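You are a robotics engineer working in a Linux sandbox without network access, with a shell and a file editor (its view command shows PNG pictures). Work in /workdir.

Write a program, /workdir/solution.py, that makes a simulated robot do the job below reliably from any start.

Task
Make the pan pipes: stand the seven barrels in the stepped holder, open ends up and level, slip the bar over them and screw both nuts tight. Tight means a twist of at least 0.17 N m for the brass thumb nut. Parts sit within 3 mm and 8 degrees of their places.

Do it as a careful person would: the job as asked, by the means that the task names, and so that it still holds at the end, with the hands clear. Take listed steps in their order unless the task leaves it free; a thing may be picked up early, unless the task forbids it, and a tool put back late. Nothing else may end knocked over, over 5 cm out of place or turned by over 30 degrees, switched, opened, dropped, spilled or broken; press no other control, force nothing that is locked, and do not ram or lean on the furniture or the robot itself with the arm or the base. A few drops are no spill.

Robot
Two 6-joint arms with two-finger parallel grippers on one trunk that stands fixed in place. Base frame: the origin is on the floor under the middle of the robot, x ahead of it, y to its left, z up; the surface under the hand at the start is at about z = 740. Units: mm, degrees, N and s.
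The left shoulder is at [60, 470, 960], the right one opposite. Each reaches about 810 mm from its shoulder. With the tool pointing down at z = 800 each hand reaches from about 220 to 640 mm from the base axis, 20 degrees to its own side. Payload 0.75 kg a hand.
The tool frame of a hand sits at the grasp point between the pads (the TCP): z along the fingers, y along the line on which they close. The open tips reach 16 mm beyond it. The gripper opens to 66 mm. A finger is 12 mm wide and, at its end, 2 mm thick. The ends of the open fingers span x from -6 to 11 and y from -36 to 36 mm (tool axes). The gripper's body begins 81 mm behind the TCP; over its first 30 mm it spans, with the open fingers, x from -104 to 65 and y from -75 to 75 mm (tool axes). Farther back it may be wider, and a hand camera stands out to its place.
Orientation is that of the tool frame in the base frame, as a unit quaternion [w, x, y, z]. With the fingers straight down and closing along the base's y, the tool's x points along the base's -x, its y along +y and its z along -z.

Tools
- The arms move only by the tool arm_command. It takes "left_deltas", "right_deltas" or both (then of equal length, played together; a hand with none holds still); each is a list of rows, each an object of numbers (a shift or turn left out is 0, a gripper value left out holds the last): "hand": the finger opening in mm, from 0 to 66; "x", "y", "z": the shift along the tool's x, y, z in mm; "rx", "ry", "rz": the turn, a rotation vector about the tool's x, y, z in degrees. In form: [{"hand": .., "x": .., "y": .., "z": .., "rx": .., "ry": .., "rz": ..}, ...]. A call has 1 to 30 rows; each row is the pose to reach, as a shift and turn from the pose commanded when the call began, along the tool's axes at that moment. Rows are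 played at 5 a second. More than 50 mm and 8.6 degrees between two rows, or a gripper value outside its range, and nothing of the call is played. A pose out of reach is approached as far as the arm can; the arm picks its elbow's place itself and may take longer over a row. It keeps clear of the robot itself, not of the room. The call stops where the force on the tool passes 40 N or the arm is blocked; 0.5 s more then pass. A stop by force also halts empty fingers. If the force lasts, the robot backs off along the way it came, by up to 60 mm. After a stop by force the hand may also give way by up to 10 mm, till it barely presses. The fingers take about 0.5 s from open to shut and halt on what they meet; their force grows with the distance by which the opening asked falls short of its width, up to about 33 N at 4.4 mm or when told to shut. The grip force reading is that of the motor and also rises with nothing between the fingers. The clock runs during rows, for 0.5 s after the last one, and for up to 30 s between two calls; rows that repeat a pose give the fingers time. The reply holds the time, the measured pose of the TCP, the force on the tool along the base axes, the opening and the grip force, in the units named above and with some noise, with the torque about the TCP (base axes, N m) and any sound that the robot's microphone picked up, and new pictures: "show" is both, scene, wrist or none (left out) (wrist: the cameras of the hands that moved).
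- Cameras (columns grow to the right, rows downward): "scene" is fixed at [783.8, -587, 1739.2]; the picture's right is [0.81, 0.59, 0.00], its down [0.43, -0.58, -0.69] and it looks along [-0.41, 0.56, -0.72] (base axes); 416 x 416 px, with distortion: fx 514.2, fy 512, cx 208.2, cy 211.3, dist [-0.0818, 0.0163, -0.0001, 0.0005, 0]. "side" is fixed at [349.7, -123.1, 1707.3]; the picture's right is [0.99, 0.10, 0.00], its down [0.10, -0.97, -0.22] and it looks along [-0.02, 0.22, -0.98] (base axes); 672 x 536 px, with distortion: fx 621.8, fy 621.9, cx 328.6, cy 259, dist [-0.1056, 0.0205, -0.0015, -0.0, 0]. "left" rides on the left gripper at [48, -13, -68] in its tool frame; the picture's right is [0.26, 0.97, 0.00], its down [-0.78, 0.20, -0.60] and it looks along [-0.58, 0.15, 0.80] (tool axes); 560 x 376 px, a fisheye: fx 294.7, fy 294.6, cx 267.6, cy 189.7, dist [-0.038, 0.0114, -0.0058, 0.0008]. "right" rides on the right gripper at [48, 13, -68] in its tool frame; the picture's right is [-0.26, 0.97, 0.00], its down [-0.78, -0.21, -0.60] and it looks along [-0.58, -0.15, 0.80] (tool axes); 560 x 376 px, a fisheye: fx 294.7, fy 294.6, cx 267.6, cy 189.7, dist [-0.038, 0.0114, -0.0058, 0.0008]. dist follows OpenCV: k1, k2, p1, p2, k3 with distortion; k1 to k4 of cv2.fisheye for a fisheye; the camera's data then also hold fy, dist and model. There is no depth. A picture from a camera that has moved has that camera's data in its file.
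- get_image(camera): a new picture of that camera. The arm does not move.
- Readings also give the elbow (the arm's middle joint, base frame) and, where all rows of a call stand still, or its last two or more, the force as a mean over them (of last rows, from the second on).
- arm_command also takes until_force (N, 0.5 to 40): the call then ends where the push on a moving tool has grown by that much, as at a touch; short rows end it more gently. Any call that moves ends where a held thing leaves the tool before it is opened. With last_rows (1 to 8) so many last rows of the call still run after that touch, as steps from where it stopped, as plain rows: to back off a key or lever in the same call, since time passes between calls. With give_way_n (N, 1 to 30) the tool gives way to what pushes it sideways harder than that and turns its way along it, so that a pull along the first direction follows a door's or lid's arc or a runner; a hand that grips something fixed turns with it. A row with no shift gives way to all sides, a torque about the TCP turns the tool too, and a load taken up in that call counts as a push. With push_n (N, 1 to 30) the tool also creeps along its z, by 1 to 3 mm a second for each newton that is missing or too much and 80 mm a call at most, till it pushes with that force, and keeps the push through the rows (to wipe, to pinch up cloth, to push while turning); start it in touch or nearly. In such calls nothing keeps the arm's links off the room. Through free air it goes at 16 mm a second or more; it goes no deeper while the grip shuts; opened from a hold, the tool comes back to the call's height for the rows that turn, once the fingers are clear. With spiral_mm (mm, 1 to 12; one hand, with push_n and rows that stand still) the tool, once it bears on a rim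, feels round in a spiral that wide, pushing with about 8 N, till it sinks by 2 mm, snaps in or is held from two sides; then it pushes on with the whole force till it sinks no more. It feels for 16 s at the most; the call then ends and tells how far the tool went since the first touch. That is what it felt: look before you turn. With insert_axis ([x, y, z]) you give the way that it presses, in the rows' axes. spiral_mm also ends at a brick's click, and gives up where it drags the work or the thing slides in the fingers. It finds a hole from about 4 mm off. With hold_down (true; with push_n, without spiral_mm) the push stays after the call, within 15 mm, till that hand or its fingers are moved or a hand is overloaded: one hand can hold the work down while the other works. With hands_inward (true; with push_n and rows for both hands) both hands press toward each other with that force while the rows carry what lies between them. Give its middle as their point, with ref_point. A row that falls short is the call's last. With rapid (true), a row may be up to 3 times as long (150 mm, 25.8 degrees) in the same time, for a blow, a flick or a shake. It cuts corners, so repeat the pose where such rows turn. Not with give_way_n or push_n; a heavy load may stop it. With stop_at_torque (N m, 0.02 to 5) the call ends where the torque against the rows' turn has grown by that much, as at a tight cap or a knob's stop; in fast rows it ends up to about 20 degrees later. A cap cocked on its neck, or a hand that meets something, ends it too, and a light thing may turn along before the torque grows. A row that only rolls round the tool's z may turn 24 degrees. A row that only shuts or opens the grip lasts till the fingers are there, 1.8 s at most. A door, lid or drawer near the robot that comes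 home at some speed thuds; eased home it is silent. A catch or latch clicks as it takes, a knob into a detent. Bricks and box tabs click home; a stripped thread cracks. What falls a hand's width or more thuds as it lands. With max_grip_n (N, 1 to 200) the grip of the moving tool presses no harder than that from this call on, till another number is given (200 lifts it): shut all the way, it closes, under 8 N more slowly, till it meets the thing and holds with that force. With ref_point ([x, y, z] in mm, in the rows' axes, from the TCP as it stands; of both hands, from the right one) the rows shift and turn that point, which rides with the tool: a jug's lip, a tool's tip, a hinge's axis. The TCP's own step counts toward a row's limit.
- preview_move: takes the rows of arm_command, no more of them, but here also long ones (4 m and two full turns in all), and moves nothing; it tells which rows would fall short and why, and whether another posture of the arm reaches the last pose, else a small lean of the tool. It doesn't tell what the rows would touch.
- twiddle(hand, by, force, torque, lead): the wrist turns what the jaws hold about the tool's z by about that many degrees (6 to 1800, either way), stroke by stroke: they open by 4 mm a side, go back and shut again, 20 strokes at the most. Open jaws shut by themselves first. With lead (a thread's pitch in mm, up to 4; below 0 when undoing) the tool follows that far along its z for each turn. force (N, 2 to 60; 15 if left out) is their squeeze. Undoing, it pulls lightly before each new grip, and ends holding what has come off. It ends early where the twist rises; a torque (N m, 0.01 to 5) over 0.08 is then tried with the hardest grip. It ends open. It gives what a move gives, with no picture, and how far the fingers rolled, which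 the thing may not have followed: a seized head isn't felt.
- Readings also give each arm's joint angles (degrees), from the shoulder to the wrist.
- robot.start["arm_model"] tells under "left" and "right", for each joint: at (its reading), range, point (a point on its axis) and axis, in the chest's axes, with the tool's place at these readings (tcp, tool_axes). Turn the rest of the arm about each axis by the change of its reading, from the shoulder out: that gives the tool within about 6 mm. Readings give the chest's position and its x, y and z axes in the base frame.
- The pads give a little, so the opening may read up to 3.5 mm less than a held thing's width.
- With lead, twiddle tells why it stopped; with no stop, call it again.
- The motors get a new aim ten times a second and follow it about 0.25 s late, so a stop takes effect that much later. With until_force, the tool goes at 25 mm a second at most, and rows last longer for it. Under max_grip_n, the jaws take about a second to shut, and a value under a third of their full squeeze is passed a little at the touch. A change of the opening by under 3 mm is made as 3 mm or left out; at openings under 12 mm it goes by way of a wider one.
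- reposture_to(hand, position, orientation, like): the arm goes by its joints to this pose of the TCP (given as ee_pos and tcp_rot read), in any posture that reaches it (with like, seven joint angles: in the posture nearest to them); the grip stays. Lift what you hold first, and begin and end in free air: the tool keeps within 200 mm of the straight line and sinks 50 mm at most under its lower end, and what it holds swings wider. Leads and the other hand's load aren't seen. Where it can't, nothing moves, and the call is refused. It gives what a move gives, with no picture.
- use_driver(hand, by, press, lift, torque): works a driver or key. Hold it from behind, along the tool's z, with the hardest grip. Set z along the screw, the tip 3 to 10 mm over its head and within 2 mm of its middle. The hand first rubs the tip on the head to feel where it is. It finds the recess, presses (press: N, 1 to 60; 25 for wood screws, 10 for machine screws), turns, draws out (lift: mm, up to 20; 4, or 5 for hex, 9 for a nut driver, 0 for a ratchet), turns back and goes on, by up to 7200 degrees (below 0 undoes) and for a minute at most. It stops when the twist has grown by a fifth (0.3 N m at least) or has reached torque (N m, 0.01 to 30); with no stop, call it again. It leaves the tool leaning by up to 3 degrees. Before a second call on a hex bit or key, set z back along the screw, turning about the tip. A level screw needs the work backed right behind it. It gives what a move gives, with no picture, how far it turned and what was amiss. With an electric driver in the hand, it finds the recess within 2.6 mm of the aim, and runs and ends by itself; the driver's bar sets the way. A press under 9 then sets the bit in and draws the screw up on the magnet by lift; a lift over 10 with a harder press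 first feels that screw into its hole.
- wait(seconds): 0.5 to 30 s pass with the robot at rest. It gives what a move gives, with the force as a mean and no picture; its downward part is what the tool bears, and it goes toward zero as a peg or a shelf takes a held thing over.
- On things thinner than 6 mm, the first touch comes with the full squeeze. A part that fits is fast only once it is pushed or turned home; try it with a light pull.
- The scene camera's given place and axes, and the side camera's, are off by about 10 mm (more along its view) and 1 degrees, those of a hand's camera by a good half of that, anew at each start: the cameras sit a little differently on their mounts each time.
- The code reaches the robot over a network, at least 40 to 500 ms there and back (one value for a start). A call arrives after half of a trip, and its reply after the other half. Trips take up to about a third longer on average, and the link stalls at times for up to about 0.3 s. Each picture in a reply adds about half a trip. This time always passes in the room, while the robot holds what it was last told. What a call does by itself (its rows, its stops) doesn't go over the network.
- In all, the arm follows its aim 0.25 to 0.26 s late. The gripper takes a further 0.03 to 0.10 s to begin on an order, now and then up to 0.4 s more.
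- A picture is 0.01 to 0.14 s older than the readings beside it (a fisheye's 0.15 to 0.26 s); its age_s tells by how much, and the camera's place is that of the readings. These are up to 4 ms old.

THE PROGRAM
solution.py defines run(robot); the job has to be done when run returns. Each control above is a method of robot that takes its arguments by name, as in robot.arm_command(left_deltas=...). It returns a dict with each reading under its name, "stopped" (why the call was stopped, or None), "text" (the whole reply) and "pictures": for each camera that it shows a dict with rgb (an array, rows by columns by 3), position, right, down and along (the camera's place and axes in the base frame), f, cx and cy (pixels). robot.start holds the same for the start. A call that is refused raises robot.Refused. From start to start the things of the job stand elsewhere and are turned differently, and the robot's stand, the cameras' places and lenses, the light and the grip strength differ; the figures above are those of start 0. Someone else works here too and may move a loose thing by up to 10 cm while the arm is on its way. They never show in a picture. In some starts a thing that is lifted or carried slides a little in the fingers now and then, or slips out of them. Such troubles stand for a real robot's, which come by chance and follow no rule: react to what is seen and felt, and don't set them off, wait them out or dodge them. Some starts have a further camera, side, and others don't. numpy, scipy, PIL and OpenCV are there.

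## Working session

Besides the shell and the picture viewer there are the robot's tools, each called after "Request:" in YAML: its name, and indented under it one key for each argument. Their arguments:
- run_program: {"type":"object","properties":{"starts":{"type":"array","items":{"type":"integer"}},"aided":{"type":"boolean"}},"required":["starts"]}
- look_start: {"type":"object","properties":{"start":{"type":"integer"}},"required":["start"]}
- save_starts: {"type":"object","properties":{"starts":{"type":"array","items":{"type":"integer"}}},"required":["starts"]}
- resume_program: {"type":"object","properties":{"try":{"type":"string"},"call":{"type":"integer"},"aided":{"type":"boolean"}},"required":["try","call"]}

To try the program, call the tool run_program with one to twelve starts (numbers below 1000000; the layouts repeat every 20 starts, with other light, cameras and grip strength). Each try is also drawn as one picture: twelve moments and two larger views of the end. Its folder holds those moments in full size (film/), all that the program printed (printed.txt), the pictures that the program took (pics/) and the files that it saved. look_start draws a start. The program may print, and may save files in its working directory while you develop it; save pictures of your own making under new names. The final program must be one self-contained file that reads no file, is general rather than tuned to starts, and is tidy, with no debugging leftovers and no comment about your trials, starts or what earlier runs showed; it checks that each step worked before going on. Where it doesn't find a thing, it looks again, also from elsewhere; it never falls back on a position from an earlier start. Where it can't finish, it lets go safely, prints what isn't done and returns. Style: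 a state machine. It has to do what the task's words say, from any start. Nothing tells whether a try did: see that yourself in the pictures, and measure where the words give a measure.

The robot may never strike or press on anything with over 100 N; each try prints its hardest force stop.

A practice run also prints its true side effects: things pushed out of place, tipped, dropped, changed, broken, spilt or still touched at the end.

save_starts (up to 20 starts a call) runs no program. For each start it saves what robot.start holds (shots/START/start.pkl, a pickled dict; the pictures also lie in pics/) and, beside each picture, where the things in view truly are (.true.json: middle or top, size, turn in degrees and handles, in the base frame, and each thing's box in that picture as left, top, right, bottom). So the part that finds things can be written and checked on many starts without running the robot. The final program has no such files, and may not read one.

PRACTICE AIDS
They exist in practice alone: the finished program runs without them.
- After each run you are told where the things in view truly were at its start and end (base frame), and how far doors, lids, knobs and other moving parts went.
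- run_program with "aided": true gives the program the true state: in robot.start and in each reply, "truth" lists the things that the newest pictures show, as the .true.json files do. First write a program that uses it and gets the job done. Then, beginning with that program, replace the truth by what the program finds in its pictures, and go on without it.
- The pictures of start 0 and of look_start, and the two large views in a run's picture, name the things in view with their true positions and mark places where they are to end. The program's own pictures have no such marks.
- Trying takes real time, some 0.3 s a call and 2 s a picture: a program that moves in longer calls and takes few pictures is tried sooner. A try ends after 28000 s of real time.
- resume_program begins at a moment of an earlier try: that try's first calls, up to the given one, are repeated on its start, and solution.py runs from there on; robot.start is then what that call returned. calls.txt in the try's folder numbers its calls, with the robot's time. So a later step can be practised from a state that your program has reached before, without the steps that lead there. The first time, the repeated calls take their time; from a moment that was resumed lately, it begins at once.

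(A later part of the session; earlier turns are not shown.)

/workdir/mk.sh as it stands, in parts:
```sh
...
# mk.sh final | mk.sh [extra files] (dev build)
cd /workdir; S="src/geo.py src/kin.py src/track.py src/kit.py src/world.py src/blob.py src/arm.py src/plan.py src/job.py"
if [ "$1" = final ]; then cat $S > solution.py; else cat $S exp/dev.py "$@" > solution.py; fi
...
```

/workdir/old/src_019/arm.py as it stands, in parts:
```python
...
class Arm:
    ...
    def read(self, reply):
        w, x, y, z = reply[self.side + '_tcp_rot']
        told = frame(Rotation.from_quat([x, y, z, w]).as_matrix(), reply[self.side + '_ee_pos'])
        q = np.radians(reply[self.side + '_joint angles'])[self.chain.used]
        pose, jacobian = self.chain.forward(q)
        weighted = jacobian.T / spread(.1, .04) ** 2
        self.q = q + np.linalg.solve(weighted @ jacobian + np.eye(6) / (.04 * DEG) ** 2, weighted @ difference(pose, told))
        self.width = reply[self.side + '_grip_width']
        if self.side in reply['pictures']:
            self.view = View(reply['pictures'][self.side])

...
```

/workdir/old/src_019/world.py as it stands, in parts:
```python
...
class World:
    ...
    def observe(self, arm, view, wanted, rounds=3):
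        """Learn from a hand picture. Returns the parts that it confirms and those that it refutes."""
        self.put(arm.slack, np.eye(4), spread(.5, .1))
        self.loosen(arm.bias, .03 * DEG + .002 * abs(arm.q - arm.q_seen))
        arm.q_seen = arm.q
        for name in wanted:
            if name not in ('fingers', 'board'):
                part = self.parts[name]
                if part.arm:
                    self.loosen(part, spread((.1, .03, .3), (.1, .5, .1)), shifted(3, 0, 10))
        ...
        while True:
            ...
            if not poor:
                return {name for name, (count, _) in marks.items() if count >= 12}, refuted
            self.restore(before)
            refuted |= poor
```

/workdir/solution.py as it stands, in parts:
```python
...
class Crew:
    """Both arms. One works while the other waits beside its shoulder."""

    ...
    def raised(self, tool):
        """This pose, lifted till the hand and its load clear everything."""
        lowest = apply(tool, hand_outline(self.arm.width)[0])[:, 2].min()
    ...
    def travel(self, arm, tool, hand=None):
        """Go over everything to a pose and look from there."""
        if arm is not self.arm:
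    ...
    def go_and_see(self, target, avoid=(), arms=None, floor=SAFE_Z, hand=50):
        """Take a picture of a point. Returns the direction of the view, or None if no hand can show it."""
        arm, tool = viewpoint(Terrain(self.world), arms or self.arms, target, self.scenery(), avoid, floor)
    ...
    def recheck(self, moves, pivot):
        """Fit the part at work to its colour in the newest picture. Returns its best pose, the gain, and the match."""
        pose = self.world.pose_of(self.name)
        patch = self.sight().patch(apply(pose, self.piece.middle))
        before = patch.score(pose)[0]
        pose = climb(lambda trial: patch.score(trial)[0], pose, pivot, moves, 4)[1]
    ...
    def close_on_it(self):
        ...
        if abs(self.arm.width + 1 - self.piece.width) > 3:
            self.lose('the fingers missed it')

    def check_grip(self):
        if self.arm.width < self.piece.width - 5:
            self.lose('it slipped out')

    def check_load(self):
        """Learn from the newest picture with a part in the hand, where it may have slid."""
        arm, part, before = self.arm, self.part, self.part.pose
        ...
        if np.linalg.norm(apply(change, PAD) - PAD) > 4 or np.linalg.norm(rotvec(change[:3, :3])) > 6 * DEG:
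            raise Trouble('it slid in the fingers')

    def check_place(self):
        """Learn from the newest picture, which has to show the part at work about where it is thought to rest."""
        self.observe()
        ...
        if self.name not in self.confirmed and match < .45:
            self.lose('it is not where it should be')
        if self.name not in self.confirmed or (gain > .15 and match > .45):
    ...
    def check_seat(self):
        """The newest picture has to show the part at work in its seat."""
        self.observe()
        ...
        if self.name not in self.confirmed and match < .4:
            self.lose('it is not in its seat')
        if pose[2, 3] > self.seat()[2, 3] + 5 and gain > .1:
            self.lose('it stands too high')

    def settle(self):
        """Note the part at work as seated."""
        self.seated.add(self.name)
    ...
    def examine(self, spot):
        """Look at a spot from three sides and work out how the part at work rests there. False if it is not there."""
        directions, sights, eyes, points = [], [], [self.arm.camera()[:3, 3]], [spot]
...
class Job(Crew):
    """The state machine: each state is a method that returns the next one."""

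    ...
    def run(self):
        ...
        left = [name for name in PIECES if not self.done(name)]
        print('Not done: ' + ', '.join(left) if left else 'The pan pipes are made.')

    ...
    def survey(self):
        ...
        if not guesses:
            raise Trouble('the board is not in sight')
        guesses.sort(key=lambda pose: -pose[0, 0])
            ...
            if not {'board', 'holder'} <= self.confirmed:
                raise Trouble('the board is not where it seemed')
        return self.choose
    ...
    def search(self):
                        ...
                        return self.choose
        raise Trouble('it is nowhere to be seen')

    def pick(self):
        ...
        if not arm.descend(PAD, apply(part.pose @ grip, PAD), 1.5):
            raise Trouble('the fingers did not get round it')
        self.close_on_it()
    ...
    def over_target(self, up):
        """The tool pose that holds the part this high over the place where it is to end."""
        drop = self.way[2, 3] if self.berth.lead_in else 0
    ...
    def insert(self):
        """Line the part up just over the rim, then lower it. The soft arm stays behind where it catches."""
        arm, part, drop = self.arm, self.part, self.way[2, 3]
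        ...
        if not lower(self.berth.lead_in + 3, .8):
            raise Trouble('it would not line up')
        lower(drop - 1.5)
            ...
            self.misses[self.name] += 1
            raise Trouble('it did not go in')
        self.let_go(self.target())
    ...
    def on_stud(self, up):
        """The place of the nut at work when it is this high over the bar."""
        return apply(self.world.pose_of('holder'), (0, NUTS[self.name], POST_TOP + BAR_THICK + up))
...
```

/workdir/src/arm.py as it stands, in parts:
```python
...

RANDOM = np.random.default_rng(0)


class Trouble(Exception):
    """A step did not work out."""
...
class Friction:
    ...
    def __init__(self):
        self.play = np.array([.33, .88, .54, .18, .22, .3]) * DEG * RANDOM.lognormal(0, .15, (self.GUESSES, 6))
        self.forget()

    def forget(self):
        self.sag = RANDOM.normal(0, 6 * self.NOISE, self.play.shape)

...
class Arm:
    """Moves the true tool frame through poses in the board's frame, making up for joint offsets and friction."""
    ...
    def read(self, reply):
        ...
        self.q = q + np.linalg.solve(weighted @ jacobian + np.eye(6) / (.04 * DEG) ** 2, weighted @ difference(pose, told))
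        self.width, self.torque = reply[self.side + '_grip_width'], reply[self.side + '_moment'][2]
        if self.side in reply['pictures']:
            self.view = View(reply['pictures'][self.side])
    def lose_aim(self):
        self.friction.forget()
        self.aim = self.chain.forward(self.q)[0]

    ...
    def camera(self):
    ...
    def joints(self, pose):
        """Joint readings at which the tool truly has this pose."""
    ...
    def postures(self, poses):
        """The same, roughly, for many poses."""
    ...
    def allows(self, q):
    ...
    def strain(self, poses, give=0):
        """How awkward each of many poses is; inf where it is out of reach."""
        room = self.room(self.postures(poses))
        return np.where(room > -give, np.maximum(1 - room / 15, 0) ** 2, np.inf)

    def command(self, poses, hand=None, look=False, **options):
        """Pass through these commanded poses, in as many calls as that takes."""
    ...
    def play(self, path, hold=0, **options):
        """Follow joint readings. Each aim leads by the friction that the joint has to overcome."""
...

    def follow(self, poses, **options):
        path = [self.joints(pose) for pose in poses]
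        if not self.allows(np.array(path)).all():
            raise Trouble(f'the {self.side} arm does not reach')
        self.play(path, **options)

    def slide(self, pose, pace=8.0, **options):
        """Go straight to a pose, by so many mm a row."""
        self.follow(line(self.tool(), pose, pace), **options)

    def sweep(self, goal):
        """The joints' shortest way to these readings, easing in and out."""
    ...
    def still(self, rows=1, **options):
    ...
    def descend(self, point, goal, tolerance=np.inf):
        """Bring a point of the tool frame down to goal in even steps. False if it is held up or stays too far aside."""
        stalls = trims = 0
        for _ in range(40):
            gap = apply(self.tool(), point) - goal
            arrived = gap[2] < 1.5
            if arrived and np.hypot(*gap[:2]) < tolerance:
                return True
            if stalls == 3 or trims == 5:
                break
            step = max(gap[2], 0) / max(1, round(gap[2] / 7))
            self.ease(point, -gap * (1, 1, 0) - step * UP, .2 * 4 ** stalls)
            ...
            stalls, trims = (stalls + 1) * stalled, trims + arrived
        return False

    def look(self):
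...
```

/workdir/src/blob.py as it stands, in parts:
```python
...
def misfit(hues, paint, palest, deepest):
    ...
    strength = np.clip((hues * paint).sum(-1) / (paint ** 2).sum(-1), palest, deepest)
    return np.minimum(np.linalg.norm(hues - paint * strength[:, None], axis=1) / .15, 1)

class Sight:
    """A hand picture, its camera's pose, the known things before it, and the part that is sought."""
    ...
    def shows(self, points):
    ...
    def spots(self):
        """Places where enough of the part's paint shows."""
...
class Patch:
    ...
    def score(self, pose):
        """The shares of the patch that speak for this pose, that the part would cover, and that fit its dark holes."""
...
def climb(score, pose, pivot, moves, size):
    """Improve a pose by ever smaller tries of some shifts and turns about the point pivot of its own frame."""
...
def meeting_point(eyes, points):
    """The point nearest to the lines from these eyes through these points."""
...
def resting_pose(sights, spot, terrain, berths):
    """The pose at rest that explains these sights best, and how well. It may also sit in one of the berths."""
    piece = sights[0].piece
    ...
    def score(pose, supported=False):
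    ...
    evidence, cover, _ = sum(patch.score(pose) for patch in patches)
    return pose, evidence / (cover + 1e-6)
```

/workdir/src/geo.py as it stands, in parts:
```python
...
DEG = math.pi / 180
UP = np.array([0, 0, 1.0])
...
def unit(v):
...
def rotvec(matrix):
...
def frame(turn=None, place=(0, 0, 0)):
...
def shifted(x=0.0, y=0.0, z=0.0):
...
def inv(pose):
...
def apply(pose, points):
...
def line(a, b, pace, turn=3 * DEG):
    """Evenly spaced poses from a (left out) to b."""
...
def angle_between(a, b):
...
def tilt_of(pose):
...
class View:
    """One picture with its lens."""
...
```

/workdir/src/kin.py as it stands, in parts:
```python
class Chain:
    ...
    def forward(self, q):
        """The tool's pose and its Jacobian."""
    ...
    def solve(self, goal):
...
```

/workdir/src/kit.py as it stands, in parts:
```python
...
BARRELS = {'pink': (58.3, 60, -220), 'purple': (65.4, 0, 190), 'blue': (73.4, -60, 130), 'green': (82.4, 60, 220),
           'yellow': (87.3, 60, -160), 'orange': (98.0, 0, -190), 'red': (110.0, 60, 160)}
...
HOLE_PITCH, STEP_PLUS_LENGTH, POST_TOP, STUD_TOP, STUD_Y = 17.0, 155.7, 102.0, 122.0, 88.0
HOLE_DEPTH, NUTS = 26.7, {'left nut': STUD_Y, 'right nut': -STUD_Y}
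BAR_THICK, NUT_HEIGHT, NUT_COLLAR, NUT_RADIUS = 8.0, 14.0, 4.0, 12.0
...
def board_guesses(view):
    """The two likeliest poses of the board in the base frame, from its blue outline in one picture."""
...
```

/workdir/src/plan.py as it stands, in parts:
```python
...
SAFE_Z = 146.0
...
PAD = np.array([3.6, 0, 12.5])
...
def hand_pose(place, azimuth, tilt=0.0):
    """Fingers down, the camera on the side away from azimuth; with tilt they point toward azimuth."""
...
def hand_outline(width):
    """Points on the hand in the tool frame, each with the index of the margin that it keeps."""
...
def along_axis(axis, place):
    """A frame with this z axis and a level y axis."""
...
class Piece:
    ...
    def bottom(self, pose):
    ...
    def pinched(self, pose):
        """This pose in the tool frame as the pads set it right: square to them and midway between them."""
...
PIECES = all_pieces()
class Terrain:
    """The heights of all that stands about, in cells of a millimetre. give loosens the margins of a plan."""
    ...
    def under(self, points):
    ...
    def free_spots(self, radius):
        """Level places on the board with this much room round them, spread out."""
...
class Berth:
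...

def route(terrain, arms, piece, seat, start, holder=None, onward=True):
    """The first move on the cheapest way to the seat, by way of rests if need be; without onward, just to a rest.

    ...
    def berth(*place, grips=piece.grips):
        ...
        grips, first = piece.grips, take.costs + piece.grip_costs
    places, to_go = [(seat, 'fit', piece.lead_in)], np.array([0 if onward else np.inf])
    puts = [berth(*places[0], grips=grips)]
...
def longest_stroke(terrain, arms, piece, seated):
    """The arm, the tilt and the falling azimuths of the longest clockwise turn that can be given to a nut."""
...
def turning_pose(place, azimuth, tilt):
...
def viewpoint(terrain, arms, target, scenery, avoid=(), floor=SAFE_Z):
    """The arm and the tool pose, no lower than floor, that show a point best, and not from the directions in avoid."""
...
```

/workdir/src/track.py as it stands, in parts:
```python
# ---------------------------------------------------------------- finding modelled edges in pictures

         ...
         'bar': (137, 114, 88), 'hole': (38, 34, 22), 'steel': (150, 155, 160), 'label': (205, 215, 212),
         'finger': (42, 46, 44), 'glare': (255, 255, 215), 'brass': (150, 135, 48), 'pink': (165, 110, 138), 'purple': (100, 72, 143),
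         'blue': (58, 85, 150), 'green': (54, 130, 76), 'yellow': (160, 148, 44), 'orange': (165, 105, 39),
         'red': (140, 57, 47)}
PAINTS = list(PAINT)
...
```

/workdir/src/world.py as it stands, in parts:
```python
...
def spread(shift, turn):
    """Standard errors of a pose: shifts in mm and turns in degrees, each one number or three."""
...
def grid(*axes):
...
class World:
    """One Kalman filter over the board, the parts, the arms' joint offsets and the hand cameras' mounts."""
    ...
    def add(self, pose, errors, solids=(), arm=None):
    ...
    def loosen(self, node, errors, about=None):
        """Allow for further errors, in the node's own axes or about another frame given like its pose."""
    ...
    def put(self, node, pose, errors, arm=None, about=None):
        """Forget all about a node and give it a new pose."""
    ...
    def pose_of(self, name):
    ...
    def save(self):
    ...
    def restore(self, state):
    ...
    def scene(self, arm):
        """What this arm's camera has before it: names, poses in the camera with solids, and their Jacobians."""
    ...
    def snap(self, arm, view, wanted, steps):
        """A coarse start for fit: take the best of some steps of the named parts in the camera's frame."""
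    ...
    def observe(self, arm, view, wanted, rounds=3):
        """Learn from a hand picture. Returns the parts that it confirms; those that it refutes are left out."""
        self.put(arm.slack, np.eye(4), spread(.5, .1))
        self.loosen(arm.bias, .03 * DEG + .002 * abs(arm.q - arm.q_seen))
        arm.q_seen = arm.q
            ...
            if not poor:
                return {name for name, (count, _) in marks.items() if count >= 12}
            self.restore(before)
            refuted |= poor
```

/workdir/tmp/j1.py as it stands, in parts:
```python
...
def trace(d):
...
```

```bash
cd /workdir; cp -r src old/src_025; grep -c "REFUTED.*'board'" runs/025_start*/printed.txt; grep -n "REFUTED.*'board'" runs/025_start[024]/printed.txt | cut -c1-200 | head; python3 - <<'E'
import re
def sub(f,a,b):
    s=open(f).read(); assert s.count(a)==1,(f,a,s.count(a)); open(f,'w').write(s.replace(a,b))
# track
sub('src/track.py',"""         'finger': (42, 46, 44), 'glare': (255, 255, 215), 'brass': (150, 135, 48), 'pink': (165, 110, 138), 'purple': (100, 72, 143),
         'blue': (58, 85, 150), 'green': (54, 130, 76), 'yellow': (160, 148, 44), 'orange': (165, 105, 39),
         'red': (140, 57, 47)}""","""         'finger': (42, 46, 44), 'glare': (255, 255, 215), 'brass': (150, 135, 48), 'pink': (165, 110, 134),
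         'purple': (100, 72, 140), 'blue': (58, 86, 148), 'green': (59, 128, 71), 'yellow': (160, 148, 44),
         'orange': (165, 105, 39), 'red': (138, 60, 46)}""")
# blob
sub('src/blob.py',"""    return np.minimum(np.linalg.norm(hues - paint * strength[:, None], axis=1) / .15, 1)""",
"""    return np.clip(np.linalg.norm(hues - paint * strength[:, None], axis=1) / .13 - .25, 0, 1)""")
sub('src/blob.py','''    """The pose at rest that explains these sights best, and how well. It may also sit in one of the berths."""''',
'''    """The pose at rest, maybe one of the berths, that explains these sights best; None if no pose does."""''')
sub('src/blob.py',"""    return pose, evidence / (cover + 1e-6)
""","""    stray = sum(np.maximum(patch.evidence, 0).mean() for patch in patches) - evidence
    return pose if evidence > max(.4 * cover, .7 * stray) and gap(pose) < 15 else None
""")
# world
sub('src/world.py','''        """Learn from a hand picture. Returns the parts that it confirms; those that it refutes are left out."""
        self.put(arm.slack, np.eye(4), spread(.5, .1))
''','''        """Learn from a hand picture. Returns the parts that it confirms and those, left out, that it refutes."""
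        self.put(arm.slack, np.eye(4), spread(.5, .1))
        self.loosen(self.site, spread((.2, .2, 0), (0, 0, .04)))
''')
sub('src/world.py',"if count >= 12}\n            self.restore","if count >= 12}, refuted\n            self.restore")
# arm
sub('src/arm.py',"""        self.forget()

    def forget(self):
        self.sag""","""        self.sag""")
sub('src/arm.py',"""        self.friction.forget()
""","")
sub('src/arm.py','''        """How awkward each of many poses is; inf where it is out of reach."""
        room = self.room(self.postures(poses))
        return np.where(room > -give, np.maximum(1 - room / 15, 0) ** 2, np.inf)
''','''        """How awkward each of many poses is; inf where it is out of reach or sticks out at the robot's side."""
        room, sideways = self.room(self.postures(poses)), (self.world.site.pose @ poses)[:, 1]
        inside = np.maximum(abs(sideways[:, 3]), abs(sideways @ (*self.chain.wrist, 1))) < HALF_WIDTH + give
        return np.where((room > -give) & inside, np.maximum(1 - room / 15, 0) ** 2, np.inf)
''')
sub('src/arm.py',"RANDOM = np.random.default_rng(0)\n","RANDOM = np.random.default_rng(0)\nHALF_WIDTH = 500\n")
sub('src/arm.py','''    def follow(self, poses, **options):
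        path = [self.joints(pose) for pose in poses]
        if not self.allows(np.array(path)).all():
            raise Trouble(f'the {self.side} arm does not reach')
        self.play(path, **options)

    def slide(self, pose, pace=8.0, **options):
        """Go straight to a pose, by so many mm a row."""
        self.follow(line(self.tool(), pose, pace), **options)
''','''    def path(self, poses):
        path = [self.joints(pose) for pose in poses]
        if not self.allows(np.array(path)).all():
            raise Trouble(f'the {self.side} arm does not reach')
        return path

    def slide(self, pose, pace, **options):
        """Go straight to a pose, by so many mm a row."""
        self.play(self.path(line(self.tool(), pose, pace)), **options)

    def lead(self, pose):
        """How far the joints' aims are now ahead of this pose."""
        return self.chain.solve(self.aim) - self.joints(pose)

    def glide(self, poses, lead, **options):
        """Follow poses with a fixed lead. After a descent the hand then never pulls up; after a lift it never sinks."""
        self.command([self.chain.forward(q + lead)[0] for q in self.path(poses)], **options)
''')
sub('src/arm.py','''        """Bring a point of the tool frame down to goal in even steps. False if it is held up or stays too far aside."""
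        stalls = trims = 0
        for _ in range(40):
            gap = apply(self.tool(), point) - goal
            arrived = gap[2] < 1.5
            if arrived and np.hypot(*gap[:2]) < tolerance:
                return True
            if stalls == 3 or trims == 5:
                break
''','''        """Bring a point of the tool frame down to goal in even steps. Returns the miss sideways; inf if held up."""
        stalls = trims = 0
        for _ in range(40):
            gap = apply(self.tool(), point) - goal
            arrived = gap[2] < 1.5
            if arrived and (np.hypot(*gap[:2]) < tolerance or trims == 4):
                return np.hypot(*gap[:2])
            if stalls == 3:
                break
''')
sub('src/arm.py',"        return False\n","        return np.inf\n")
sub('src/arm.py',"        self.width, self.torque = reply[self.side + '_grip_width'], reply[self.side + '_moment'][2]\n","        self.width = reply[self.side + '_grip_width']\n")
# plan
sub('src/plan.py',"def route(terrain, arms, piece, seat, start, holder=None, onward=True):","def route(terrain, arms, piece, seat, start, holder=None):")
sub('src/plan.py',"by way of rests if need be; without onward, just to a rest.","by way of rests if need be.")
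sub('src/plan.py',"np.array([0 if onward else np.inf])","np.zeros(1)")
E
cat > src/job.py <<'E'
# ---------------------------------------------------------------- moving about and looking

class Crew:
    """Both arms. One works while the other waits beside its shoulder."""

    def __init__(self, robot):
        self.robot, self.world = robot, World()
        self.arms = [Arm(robot, self.world, side) for side in ('left', 'right')]
        self.arm, self.name = None, None
        self.confirmed, self.seated = set(), set()

    @property
    def part(self):
        return self.world.parts[self.name]

    @property
    def piece(self):
        return PIECES[self.name]

    def holding(self):
        return self.name is not None and self.part.arm is not None

    def seat(self, name=None):
        return self.world.pose_of('holder') @ PIECES[name or self.name].seat

    def scenery(self):
        return [(part.pose, part.solids) for name, part in self.world.parts.items()
                if part.known and not part.arm and name != self.name]

    def raised(self, tool):
        """This pose, lifted till the hand and its load clear everything."""
        lowest = apply(tool, hand_outline(self.arm.width)[0])[:, 2].min()
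        if self.holding():
            lowest = min(lowest, self.piece.bottom(tool @ self.part.pose))
        return shifted(z=max(SAFE_Z - lowest, 0)) @ tool

    def rise(self):
        arm, tool = self.arm, self.arm.tool()
        if self.raised(tool)[2, 3] > tool[2, 3] + 4:
            path = list(itertools.takewhile(arm.allows, map(arm.joints, line(tool, self.raised(tool), 10))))
            if path:
                arm.play(path)

    def swing(self, tool, **options):
        self.rise()
        arm, path = self.arm, []
        for q in arm.sweep(arm.joints(tool)):
            higher = arm.joints(self.raised(arm.tool(q)))
            path.append(higher if arm.allows(higher) else q)
        arm.play(path, **options)

    def park(self):
        if self.arm:
            self.swing(inv(self.world.site.pose) @ hand_pose(self.arm.chain.shoulder + (300, 0, 100), 0))
        self.arm = self.arm if self.holding() else None

    def travel(self, arm, tool, hand=None):
        """Go over everything to a pose and look from there."""
        if arm is not self.arm:
            self.park()
            self.arm = arm
        above = self.raised(tool)
        if above[2, 3] < tool[2, 3] + 1 or self.holding() and hand:
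            self.swing(above, hand=None if self.holding() else hand, hold=2, look=True)
        else:
            self.swing(above, hand=hand)
            arm.slide(tool, 6, hold=2, look=True)

    def observe(self, rounds=3):
        """Learn from the working hand's newest picture. The board may have slid. Seated barrels go with the holder."""
        world, tied = self.world, self.seated & set(BARRELS)
        wanted = ['fingers'] + [name for name, part in world.parts.items() if part.known and name not in tied]
        before = world.save()
        self.confirmed, refuted = world.observe(self.arm, self.arm.view, wanted, rounds)
        if 'board' in refuted:
            world.restore(before)
            world.loosen(world.site, spread((4, 4, 0), (0, 0, 1)))
            self.confirmed, refuted = world.observe(self.arm, self.arm.view, wanted, 6)
        if 'board' in refuted and 'holder' not in self.confirmed:
            world.restore(before)
            world.site.known = False
            raise Trouble('the board is not where it should be')
        for name in tied:
            world.parts[name].pose = self.seat(name)

    def go_and_see(self, target, avoid=(), arms=None, floor=SAFE_Z, hand=50):
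        """Take a picture of a point. Returns the direction of the view, or None if no hand can show it."""
        arm, tool = viewpoint(Terrain(self.world), arms or self.arms, target, self.scenery(), avoid, floor)
        if arm:
            self.travel(arm, tool, hand)
            return unit(target - arm.camera()[:3, 3])

    def sight(self):
        names, parts, _ = self.world.scene(self.arm)
        others = [part for name, part in zip(names, parts) if name != self.name]
        return Sight(self.arm.view, self.arm.camera(), others, self.piece)

    def recheck(self, moves, pivot):
        """Fit the part at work to its colour in the newest picture.

        Returns its best pose, how much better that is, and the match: from 1 (there) to -1 (not there).
        """
        pose = self.world.pose_of(self.name)
        patch = self.sight().patch(apply(pose, self.piece.middle))
        before = patch.score(pose)[0]
        pose = climb(lambda trial: patch.score(trial)[0], pose, pivot, moves, 4)[1]
        evidence, cover, _ = patch.score(pose)
        return pose, (evidence - before) / (cover + 1e-6), evidence / (cover + 1e-6)

    def lose(self, why):
        self.world.put(self.part, self.world.pose_of(self.name), spread(0, 0))
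        self.part.known = False
        self.seated.discard(self.name)
        raise Trouble(why)

    def grasp(self, tool):
        """Lower the open fingers round the part at work and shut them."""
        if self.arm.descend(PAD, apply(tool, PAD), 1.4) > 3:
            raise Trouble('the fingers did not get round it')
        self.arm.still(3, hand=0)
        if abs(self.arm.width + 1 - self.piece.width) > 3:
            self.lose('the fingers missed it')

    def let_go(self, pose):
        self.arm.still(3, hand=self.piece.parted)
        self.world.put(self.part, pose, spread((.4, .4, 1), .5))
        self.arm.slide(shifted(z=35) @ self.arm.tool(), 4, hold=1, look=True)

    def check_grip(self):
        if self.arm.width < self.piece.width - 5:
            self.lose('it slipped out')

    def check_load(self):
        """Learn from the newest picture with a part in the hand, where it may have slid."""
        arm, part, before = self.arm, self.part, self.part.pose
        self.check_grip()
        self.observe()
        axes = arm.tool()[:3, :3].T
        moves = np.array([[*axes[0], 0, 0, 0], [*axes[2], 0, 0, 0], [0, 0, 0, *axes[1] / self.piece.radius]])
        pose, gain, match = self.recheck(moves, apply(inv(part.pose), PAD))
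        if gain > .08 and match > .45:
            self.world.put(part, inv(arm.tool()) @ pose, spread((1.5, .2, 1.5), (.5, 3, .5)), arm, shifted(*PAD))
            self.observe(4)
        change = part.pose @ inv(before)
        if np.linalg.norm(apply(change, PAD) - PAD) > 4 or np.linalg.norm(rotvec(change[:3, :3])) > 6 * DEG:
            raise Trouble('it slid in the fingers')

    def check_place(self):
        """Learn from the newest picture, which has to show the part at work about where it is thought to rest."""
        self.observe()
        pose, gain, match = self.recheck(np.diag([1, 1, 1, 0, 0, 1 / self.piece.radius])[[0, 1, 5]], self.piece.middle)
        if self.name not in self.confirmed and match < .1:
            self.lose('it is not where it should be')
        if gain > .15 and match > .45:
            self.world.put(self.part, pose, spread((1.5, 1.5, .5), 1))
            self.observe()

    def check_seat(self):
        """The newest picture has to show the part at work in its seat."""
        self.observe()
        pose, gain, match = self.recheck(np.eye(6)[[2]], self.piece.middle)
        if self.name not in self.confirmed and match < 0:
            self.lose('it is not in its seat')
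        if pose[2, 3] > self.seat()[2, 3] + 4 and gain > .1:
            self.lose('it stands too high')

    def settle(self):
        """Note the part at work as seated."""
        self.seated.add(self.name)
        if self.name not in NUTS:
            self.world.put(self.part, self.seat(), spread((.5, .5, .05), (.05, .05, .3)))

    def examine(self, spot):
        """Look at a spot from three sides and work out how the part at work rests there. False if it is not there."""
        directions, sights, eyes, points = [], [], [self.arm.camera()[:3, 3]], [spot]
        for _ in range(3):
            directions.append(self.go_and_see(spot, directions))
            if directions[-1] is None:
                return False
            self.observe()
            sights.append(self.sight())
            eye = sights[-1].camera[:3, 3]
            near = [point for point in sights[-1].spots() if angle_between(point - eye, spot - eye) < .2]
            if near:
                eyes.append(eye)
                points.append(min(near, key=lambda point: angle_between(point - eye, spot - eye)))
                spot = meeting_point(eyes, points)
        pose = resting_pose(sights, spot, Terrain(self.world), [self.seat()] + [home[0] for home in self.piece.homes])
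        if pose is not None:
            self.world.put(self.part, pose, spread(1, 1))
            way = pose[:3, 3] - self.seat()[:3, 3]
            if np.hypot(*way[:2]) < 3 and -8 < way[2] < 3 and tilt_of(pose) < 8 * DEG:
                self.settle()
        return self.part.known


# ---------------------------------------------------------------- the job

TIGHT = .17
TRIES = {'survey': 6, 'search': 12, 'pick': 16, 'carry': 40, 'stroke': 80, 'inspect': 8, 'give_up': 2, 'leave': 3}
OFFSETS = [(0, 0, 0), (0, 0, 0)] + [(1.3 * math.cos(a), 1.3 * math.sin(a), 0) for a in np.radians([0, 180, 90, 270])]


class Job(Crew):
    """The state machine: each state is a method that returns the next one."""

    def __init__(self, robot):
        super().__init__(robot)
        self.tries, self.misses, self.turns = (collections.Counter() for _ in range(3))
        self.tight, self.inspected, self.ending = set(), set(), False
        self.berth = self.way = self.tilt = self.azimuths = None

    def run(self):
        state = self.wake
        while state:
            key = self.name, state.__name__
            self.tries[key] += 1
            try:
                if self.tries[key] <= TRIES.get(state.__name__, 100):
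                    state = state()
                else:
                    state = None if self.ending else self.give_up
            except (Trouble, self.robot.Refused) as trouble:
                print(f'{self.name or "kit"}: {trouble}')
                state = state if self.ending else self.recover
        left = [name for name in PIECES if name not in (self.tight if name in NUTS else self.seated)]
        print('Not done: ' + ', '.join(left) if left else 'The pan pipes are made.')

    def wake(self):
        """Learn how each camera sits on its hand, and clear the view of the table."""
        shifts = np.arange(-12, 12.1, 1.5)
        for arm in self.arms:
            self.world.snap(arm, arm.view, ['fingers'], grid(shifts, shifts, np.arange(-21, 22, 3), [0], [0], [0]))
            self.world.observe(arm, arm.view, ['fingers'], 4)
        for self.arm in self.arms:
            self.park()
        return self.survey

    def survey(self):
        """Find the board, and learn how the arms and their cameras truly stand."""
        world, turns = self.world, np.arange(-8, 8.1) * DEG
        self.park()
        guesses = board_guesses(View(self.robot.get_image(camera='scene')['pictures']['scene']))
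        if not guesses:
            raise Trouble('the board is not in sight')
        guesses.sort(key=lambda pose: -pose[0, 0])
        before = world.save()
        world.put(world.site, guesses[self.misses['board'] % 3 // 2], spread((30, 30, 8), (.2, .2, 3)))
        try:
            for arm in [self.arm] if self.holding() else reversed(self.arms):
                toward = 70 * unit(apply(inv(world.site.pose), arm.chain.shoulder) * (0, 1, 0)) + 20 * UP
                sights = [self.go_and_see(toward, arms=[arm], floor=230 - 25 * (self.misses['board'] % 2), hand=30)]
                world.snap(arm, arm.view, ['board', 'holder', 'bar'], grid([0], [0], [0], turns, turns, turns[::2]))
                self.observe(6)
                for hand in (10, 40):
                    sights.append(self.go_and_see(1.5 * toward, sights, [arm], SAFE_Z + 20, hand))
                    self.observe(4)
                if not {'board', 'holder'} <= self.confirmed:
                    raise Trouble('the board is not where it seemed')
        except Trouble:
            world.restore(before)
            world.site.known = False
            self.misses['board'] += 1
            raise
        return self.carry if self.holding() else self.choose

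    def choose(self):
        for self.name in PIECES:
            if self.name == 'bar' and not self.inspected >= set(BARRELS):
                return self.inspect
            if not self.part.known:
                return self.search
            if self.name not in self.seated:
                return self.pick
            if self.name in NUTS and self.name not in self.tight and self.turns[self.name] < 10:
                return self.reach_nut
        return self.leave if self.inspected >= set(PIECES) else self.inspect

    def search(self):
        """Look for the part where it was last, then over the table, and wider each time."""
        last, wide = apply(self.part.pose, self.piece.middle), 380 + 20 * self.tries[self.name, 'search']
        if self.arm and self.tries[self.name, 'pick'] and self.examine(last):
            return self.choose
        ground = grid(range(-wide, wide + 1, 40), range(-wide, wide + 1, 40), [0])
        ground[:, 2] = Terrain(self.world).under(ground) + 5
        places = apply(self.world.site.pose, ground)
        near = np.min([np.linalg.norm(places - arm.chain.shoulder, axis=1) for arm in self.arms], 0) < 760
        ground = ground[near & (places[:, 0] > 220) & (abs(places[:, 1]) < HALF_WIDTH)]
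        unseen, tried = ground[np.argsort(np.linalg.norm(ground - last, axis=1))], []
        while len(unseen):
            target, unseen = unseen[0], unseen[1:]
            if self.go_and_see(target, floor=SAFE_Z + 30, hand=66) is None:
                continue
            self.observe()
            sight = self.sight()
            unseen = unseen[~sight.shows(unseen)]
            for spot in sorted(sight.spots(), key=lambda spot: np.linalg.norm(spot - last)):
                fresh = all(np.linalg.norm(spot - other) > 25 for other in tried)
                if fresh and np.linalg.norm((ground - spot)[:, :2], axis=1).min() < 40:
                    tried.append(spot)
                    if self.examine(spot):
                        return self.choose
        raise Trouble('it is nowhere to be seen')

    def pick(self):
        world, part, piece = self.world, self.part, self.piece
        lying = piece.symmetric and tilt_of(part.pose) > .1
        start = along_axis(part.pose[:3, 2], part.pose[:3, 3]) if lying else part.pose
        arm, grip, _, _ = route(Terrain(world, self.name), self.arms, piece, self.seat(), start)
        grip = inv(part.pose) @ start @ grip
        above = apply(part.pose, piece.corners)[:, 2].max() + 15 - apply(part.pose @ grip, PAD)[2]
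        self.travel(arm, shifted(z=above) @ part.pose @ grip, piece.opening)
        self.check_place()
        arm.slide(shifted(z=above - 8) @ part.pose @ grip, 2)
        self.grasp(part.pose @ grip)
        held = piece.pinched(inv(arm.tool()) @ part.pose)
        world.put(part, held, spread((.6, .15, .6), (.3, 1.5, .3)), arm, shifted(*PAD))
        self.tight.discard(self.name)
        self.turns[self.name] = 0
        arm.slide(shifted(z=25) @ arm.tool(), 3)
        return self.carry

    def target(self):
        return self.seat() if self.berth.final else self.berth.pose

    def over_target(self, up):
        """The tool pose that holds the part this high over the place where it is to end."""
        drop = self.way[2, 3] if self.berth.lead_in else 0
        return shifted(z=up - drop) @ self.target() @ self.way @ inv(self.part.pose)

    def carry(self):
        self.check_grip()
        terrain = Terrain(self.world, give=1.5)
        _, _, self.berth, self.way = route(terrain, self.arms, self.piece, self.seat(), self.part.pose, self.arm)
        self.travel(self.arm, self.over_target(self.berth.lead_in + 30))
        self.check_load()
        self.arm.slide(self.over_target(self.berth.lead_in + 20), 2)
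        return self.insert if self.berth.lead_in else self.lay

    def lay(self):
        self.arm.descend(PAD, apply(self.over_target(-1), PAD))
        self.let_go(self.target())
        self.part.known = False
        return self.choose

    def insert(self):
        """Line the part up just over the rim, then lower it. The soft arm stays behind where it catches."""
        arm, part, drop = self.arm, self.part, self.way[2, 3]
        offset = OFFSETS[self.misses[self.name] % len(OFFSETS)]

        def lower(up, tolerance=np.inf):
            return arm.descend(part.pose[:3, 3], self.target()[:3, 3] + offset + up * UP, tolerance)

        lower(self.berth.lead_in + 3, 1)
        arm.look()
        self.check_load()
        if lower(self.berth.lead_in + 3, .8) > 1.5:
            raise Trouble('it would not line up')
        lower(drop - 1.5)
        arm.look()
        self.check_load()
        gap = self.world.pose_of(self.name)[:3, 3] - self.target()[:3, 3]
        if np.hypot(*gap[:2]) > 3 or gap[2] > drop + 3 or tilt_of(self.world.pose_of(self.name)) > 6 * DEG:
            self.misses[self.name] += 1
            raise Trouble('it did not go in')
        self.let_go(self.target())
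        if self.berth.final:
            self.check_seat()
            self.settle()
        return self.choose

    def on_stud(self, up):
        """The place of the nut at work when it is this high over the bar."""
        return apply(self.world.pose_of('holder'), (0, NUTS[self.name], POST_TOP + BAR_THICK + up))

    def nut_height(self):
        return np.clip(self.part.pose[2, 3] - self.on_stud(0)[2], 0, 6)

    def round_nut(self, up):
        """The tool poses of a stroke, this high over the grip on the nut."""
        return [turning_pose(self.on_stud(self.nut_height() + up), azimuth, self.tilt) for azimuth in self.azimuths]

    def reach_nut(self):
        terrain = Terrain(self.world, self.name)
        arm, self.tilt, self.azimuths = longest_stroke(terrain, self.arms, self.piece, self.on_stud(0))
        self.travel(arm, self.round_nut(26)[0], self.piece.parted)
        return self.stroke

    def stroke(self):
        """Turn the nut as far as the wrist can, pressing lightly, or till the twist has risen past the mark.

        That stop makes the wrist spring back, so the nut is then turned on till the pads slip.
        """
        arm, end = self.arm, len(self.azimuths) - 1
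        self.world.put(self.part, frame(None, self.on_stud(self.nut_height())), spread((.2, .2, 1), .2))
        self.check_seat()
        arm.slide(self.round_nut(14)[0], 3)
        self.grasp(self.round_nut(0)[0])
        lead, poses = arm.lead(self.round_nut(0)[0]), self.round_nut(-3)
        try:
            arm.glide(poses[1:], lead, stop_at_torque=1.06 * TIGHT)
        except Stopped as stop:
            if 'torque' not in str(stop):
                raise
            end = int(np.argmax([np.trace(pose[:3, :3].T @ arm.tool()[:3, :3]) for pose in poses]))
            if len(poses) - end > 5 and self.nut_height() < 3:
                arm.glide(poses[end + 1:end + 9], lead)
                self.tight.add(self.name)
        arm.still(3, hand=self.piece.parted)
        arm.slide(shifted(z=26) @ arm.tool(), 4)
        turned = (self.azimuths[0] - self.azimuths[end]) / (2 * math.pi)
        self.part.pose = frame(None, self.on_stud(self.nut_height() - turned))
        self.turns[self.name] += turned
        self.world.loosen(self.world.site, spread((1, 1, 0), (0, 0, .3)))
        if self.name in self.tight or self.turns[self.name] >= 10:
            return self.choose
        poses = self.round_nut(26)[end::-1]
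        arm.glide(poses + poses[-1:] * 2, arm.lead(poses[0]), look=True)
        return self.stroke

    def inspect(self):
        """Look the parts that were seated since the last time over from two sides."""
        directions, matches = [], {name: [] for name in self.seated - self.inspected}
        for _ in range(2):
            top = apply(self.world.pose_of('holder'), (0, 0, STUD_TOP))
            directions.append(self.go_and_see(top, directions, floor=SAFE_Z + 30))
            self.observe()
            for self.name in matches:
                match = self.recheck(np.eye(6)[[2]], self.piece.middle)[2]
                matches[self.name].append(1 if self.name in self.confirmed else match)
        for self.name in matches:
            if sum(matches[self.name]) < 0:
                self.lose('it has left its seat')
            self.inspected.add(self.name)
        return self.choose

    def recover(self):
        if self.arm and self.name and not self.holding():
            self.arm.still(2, hand=min(max(self.arm.width + 4, self.piece.parted), 66))
        if not self.world.site.known:
            return self.survey
        return self.carry if self.holding() else self.choose

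    def give_up(self):
        """Set down what is held, as it is, on the freest place of the board."""
        self.ending = True
        if self.holding():
            pose, spot = self.world.pose_of(self.name), Terrain(self.world).free_spots(0)[0]
            move = shifted(*spot - (*apply(pose, self.piece.middle)[:2], self.piece.bottom(pose)))
            tool = move @ self.arm.tool()
            self.travel(self.arm, shifted(z=20) @ tool)
            self.arm.descend(PAD, apply(tool, PAD))
            self.let_go(move @ pose)
        return self.leave

    def leave(self):
        self.ending = True
        self.park()


def run(robot):
    Job(robot).run()
E
```

```text
runs/025_start0/printed.txt:1
runs/025_start2/printed.txt:9
runs/025_start3/printed.txt:20
runs/025_start4/printed.txt:5
runs/025_start0/printed.txt:482:  look 747 l th-17 az30 d [0.  0.2 0. ] [ 0.  0. -0.] board:32/0.06 fingers:115/1.00 REFUTED {'board'} 
runs/025_start2/printed.txt:491:  look 785 l th30 az-60 d [-0. -0.  0.] [-0.  0. -0.] board:59/0.32 fingers:135/1.00 holder:4/0.75 REFUTED {'board'} 
runs/025_start2/printed.txt:624:  look 965 l th-14 az15 d [ 0. -0.  0.] [-0.  0.  0.] board:16/0.00 fingers:132/1.00 REFUTED {'board'} 
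runs/025_start2/printed.txt:643:  look 993 l th1 az-0 d [-0.  0.  0.] [-0. -0.  0.] board:19/0.47 fingers:132/1.00 REFUTED {'board'} 
runs/025_start2/printed.txt:644:  look 994 l th-14 az-0 d [-0. -0.  0.] [-0. -0.  0.] board:19/0.26 fingers:132/1.00 REFUTED {'board'} 
runs/025_start2/printed.txt:668:  look 1029 l th-32 az-15 d [ 0.2 -0.1  0.1] [-0. -0.  0.] board:77/0.27 fingers:132/0.76 REFUTED {'board'} 
runs/025_start2/printed.txt:739:  look 1131 l th1 az-0 d [-0.  0.  0.] [-0. -0.  0.] board:19/0.47 fingers:132/1.00 REFUTED {'board'} 
runs/025_start2/printed.txt:740:  look 1132 l th-15 az-1 d [-0. -0.  0.] [-0. -0.  0.] board:18/0.33 fingers:132/1.00 REFUTED {'board'} 
runs/025_start2/printed.txt:853:  look 1296 l th-14 az11 d [-0. -0.  0.] [-0. -0.  0.] board:12/0.00 fingers:132/1.00 REFUTED {'board'} 
runs/025_start2/printed.txt:876:  look 1337 l th-15 az-14 d [ 0.3  0.2 -0.1] [ 0. -0.  0.] board:57/0.47 fingers:132/0.99 REFUTED {'board'} 
```

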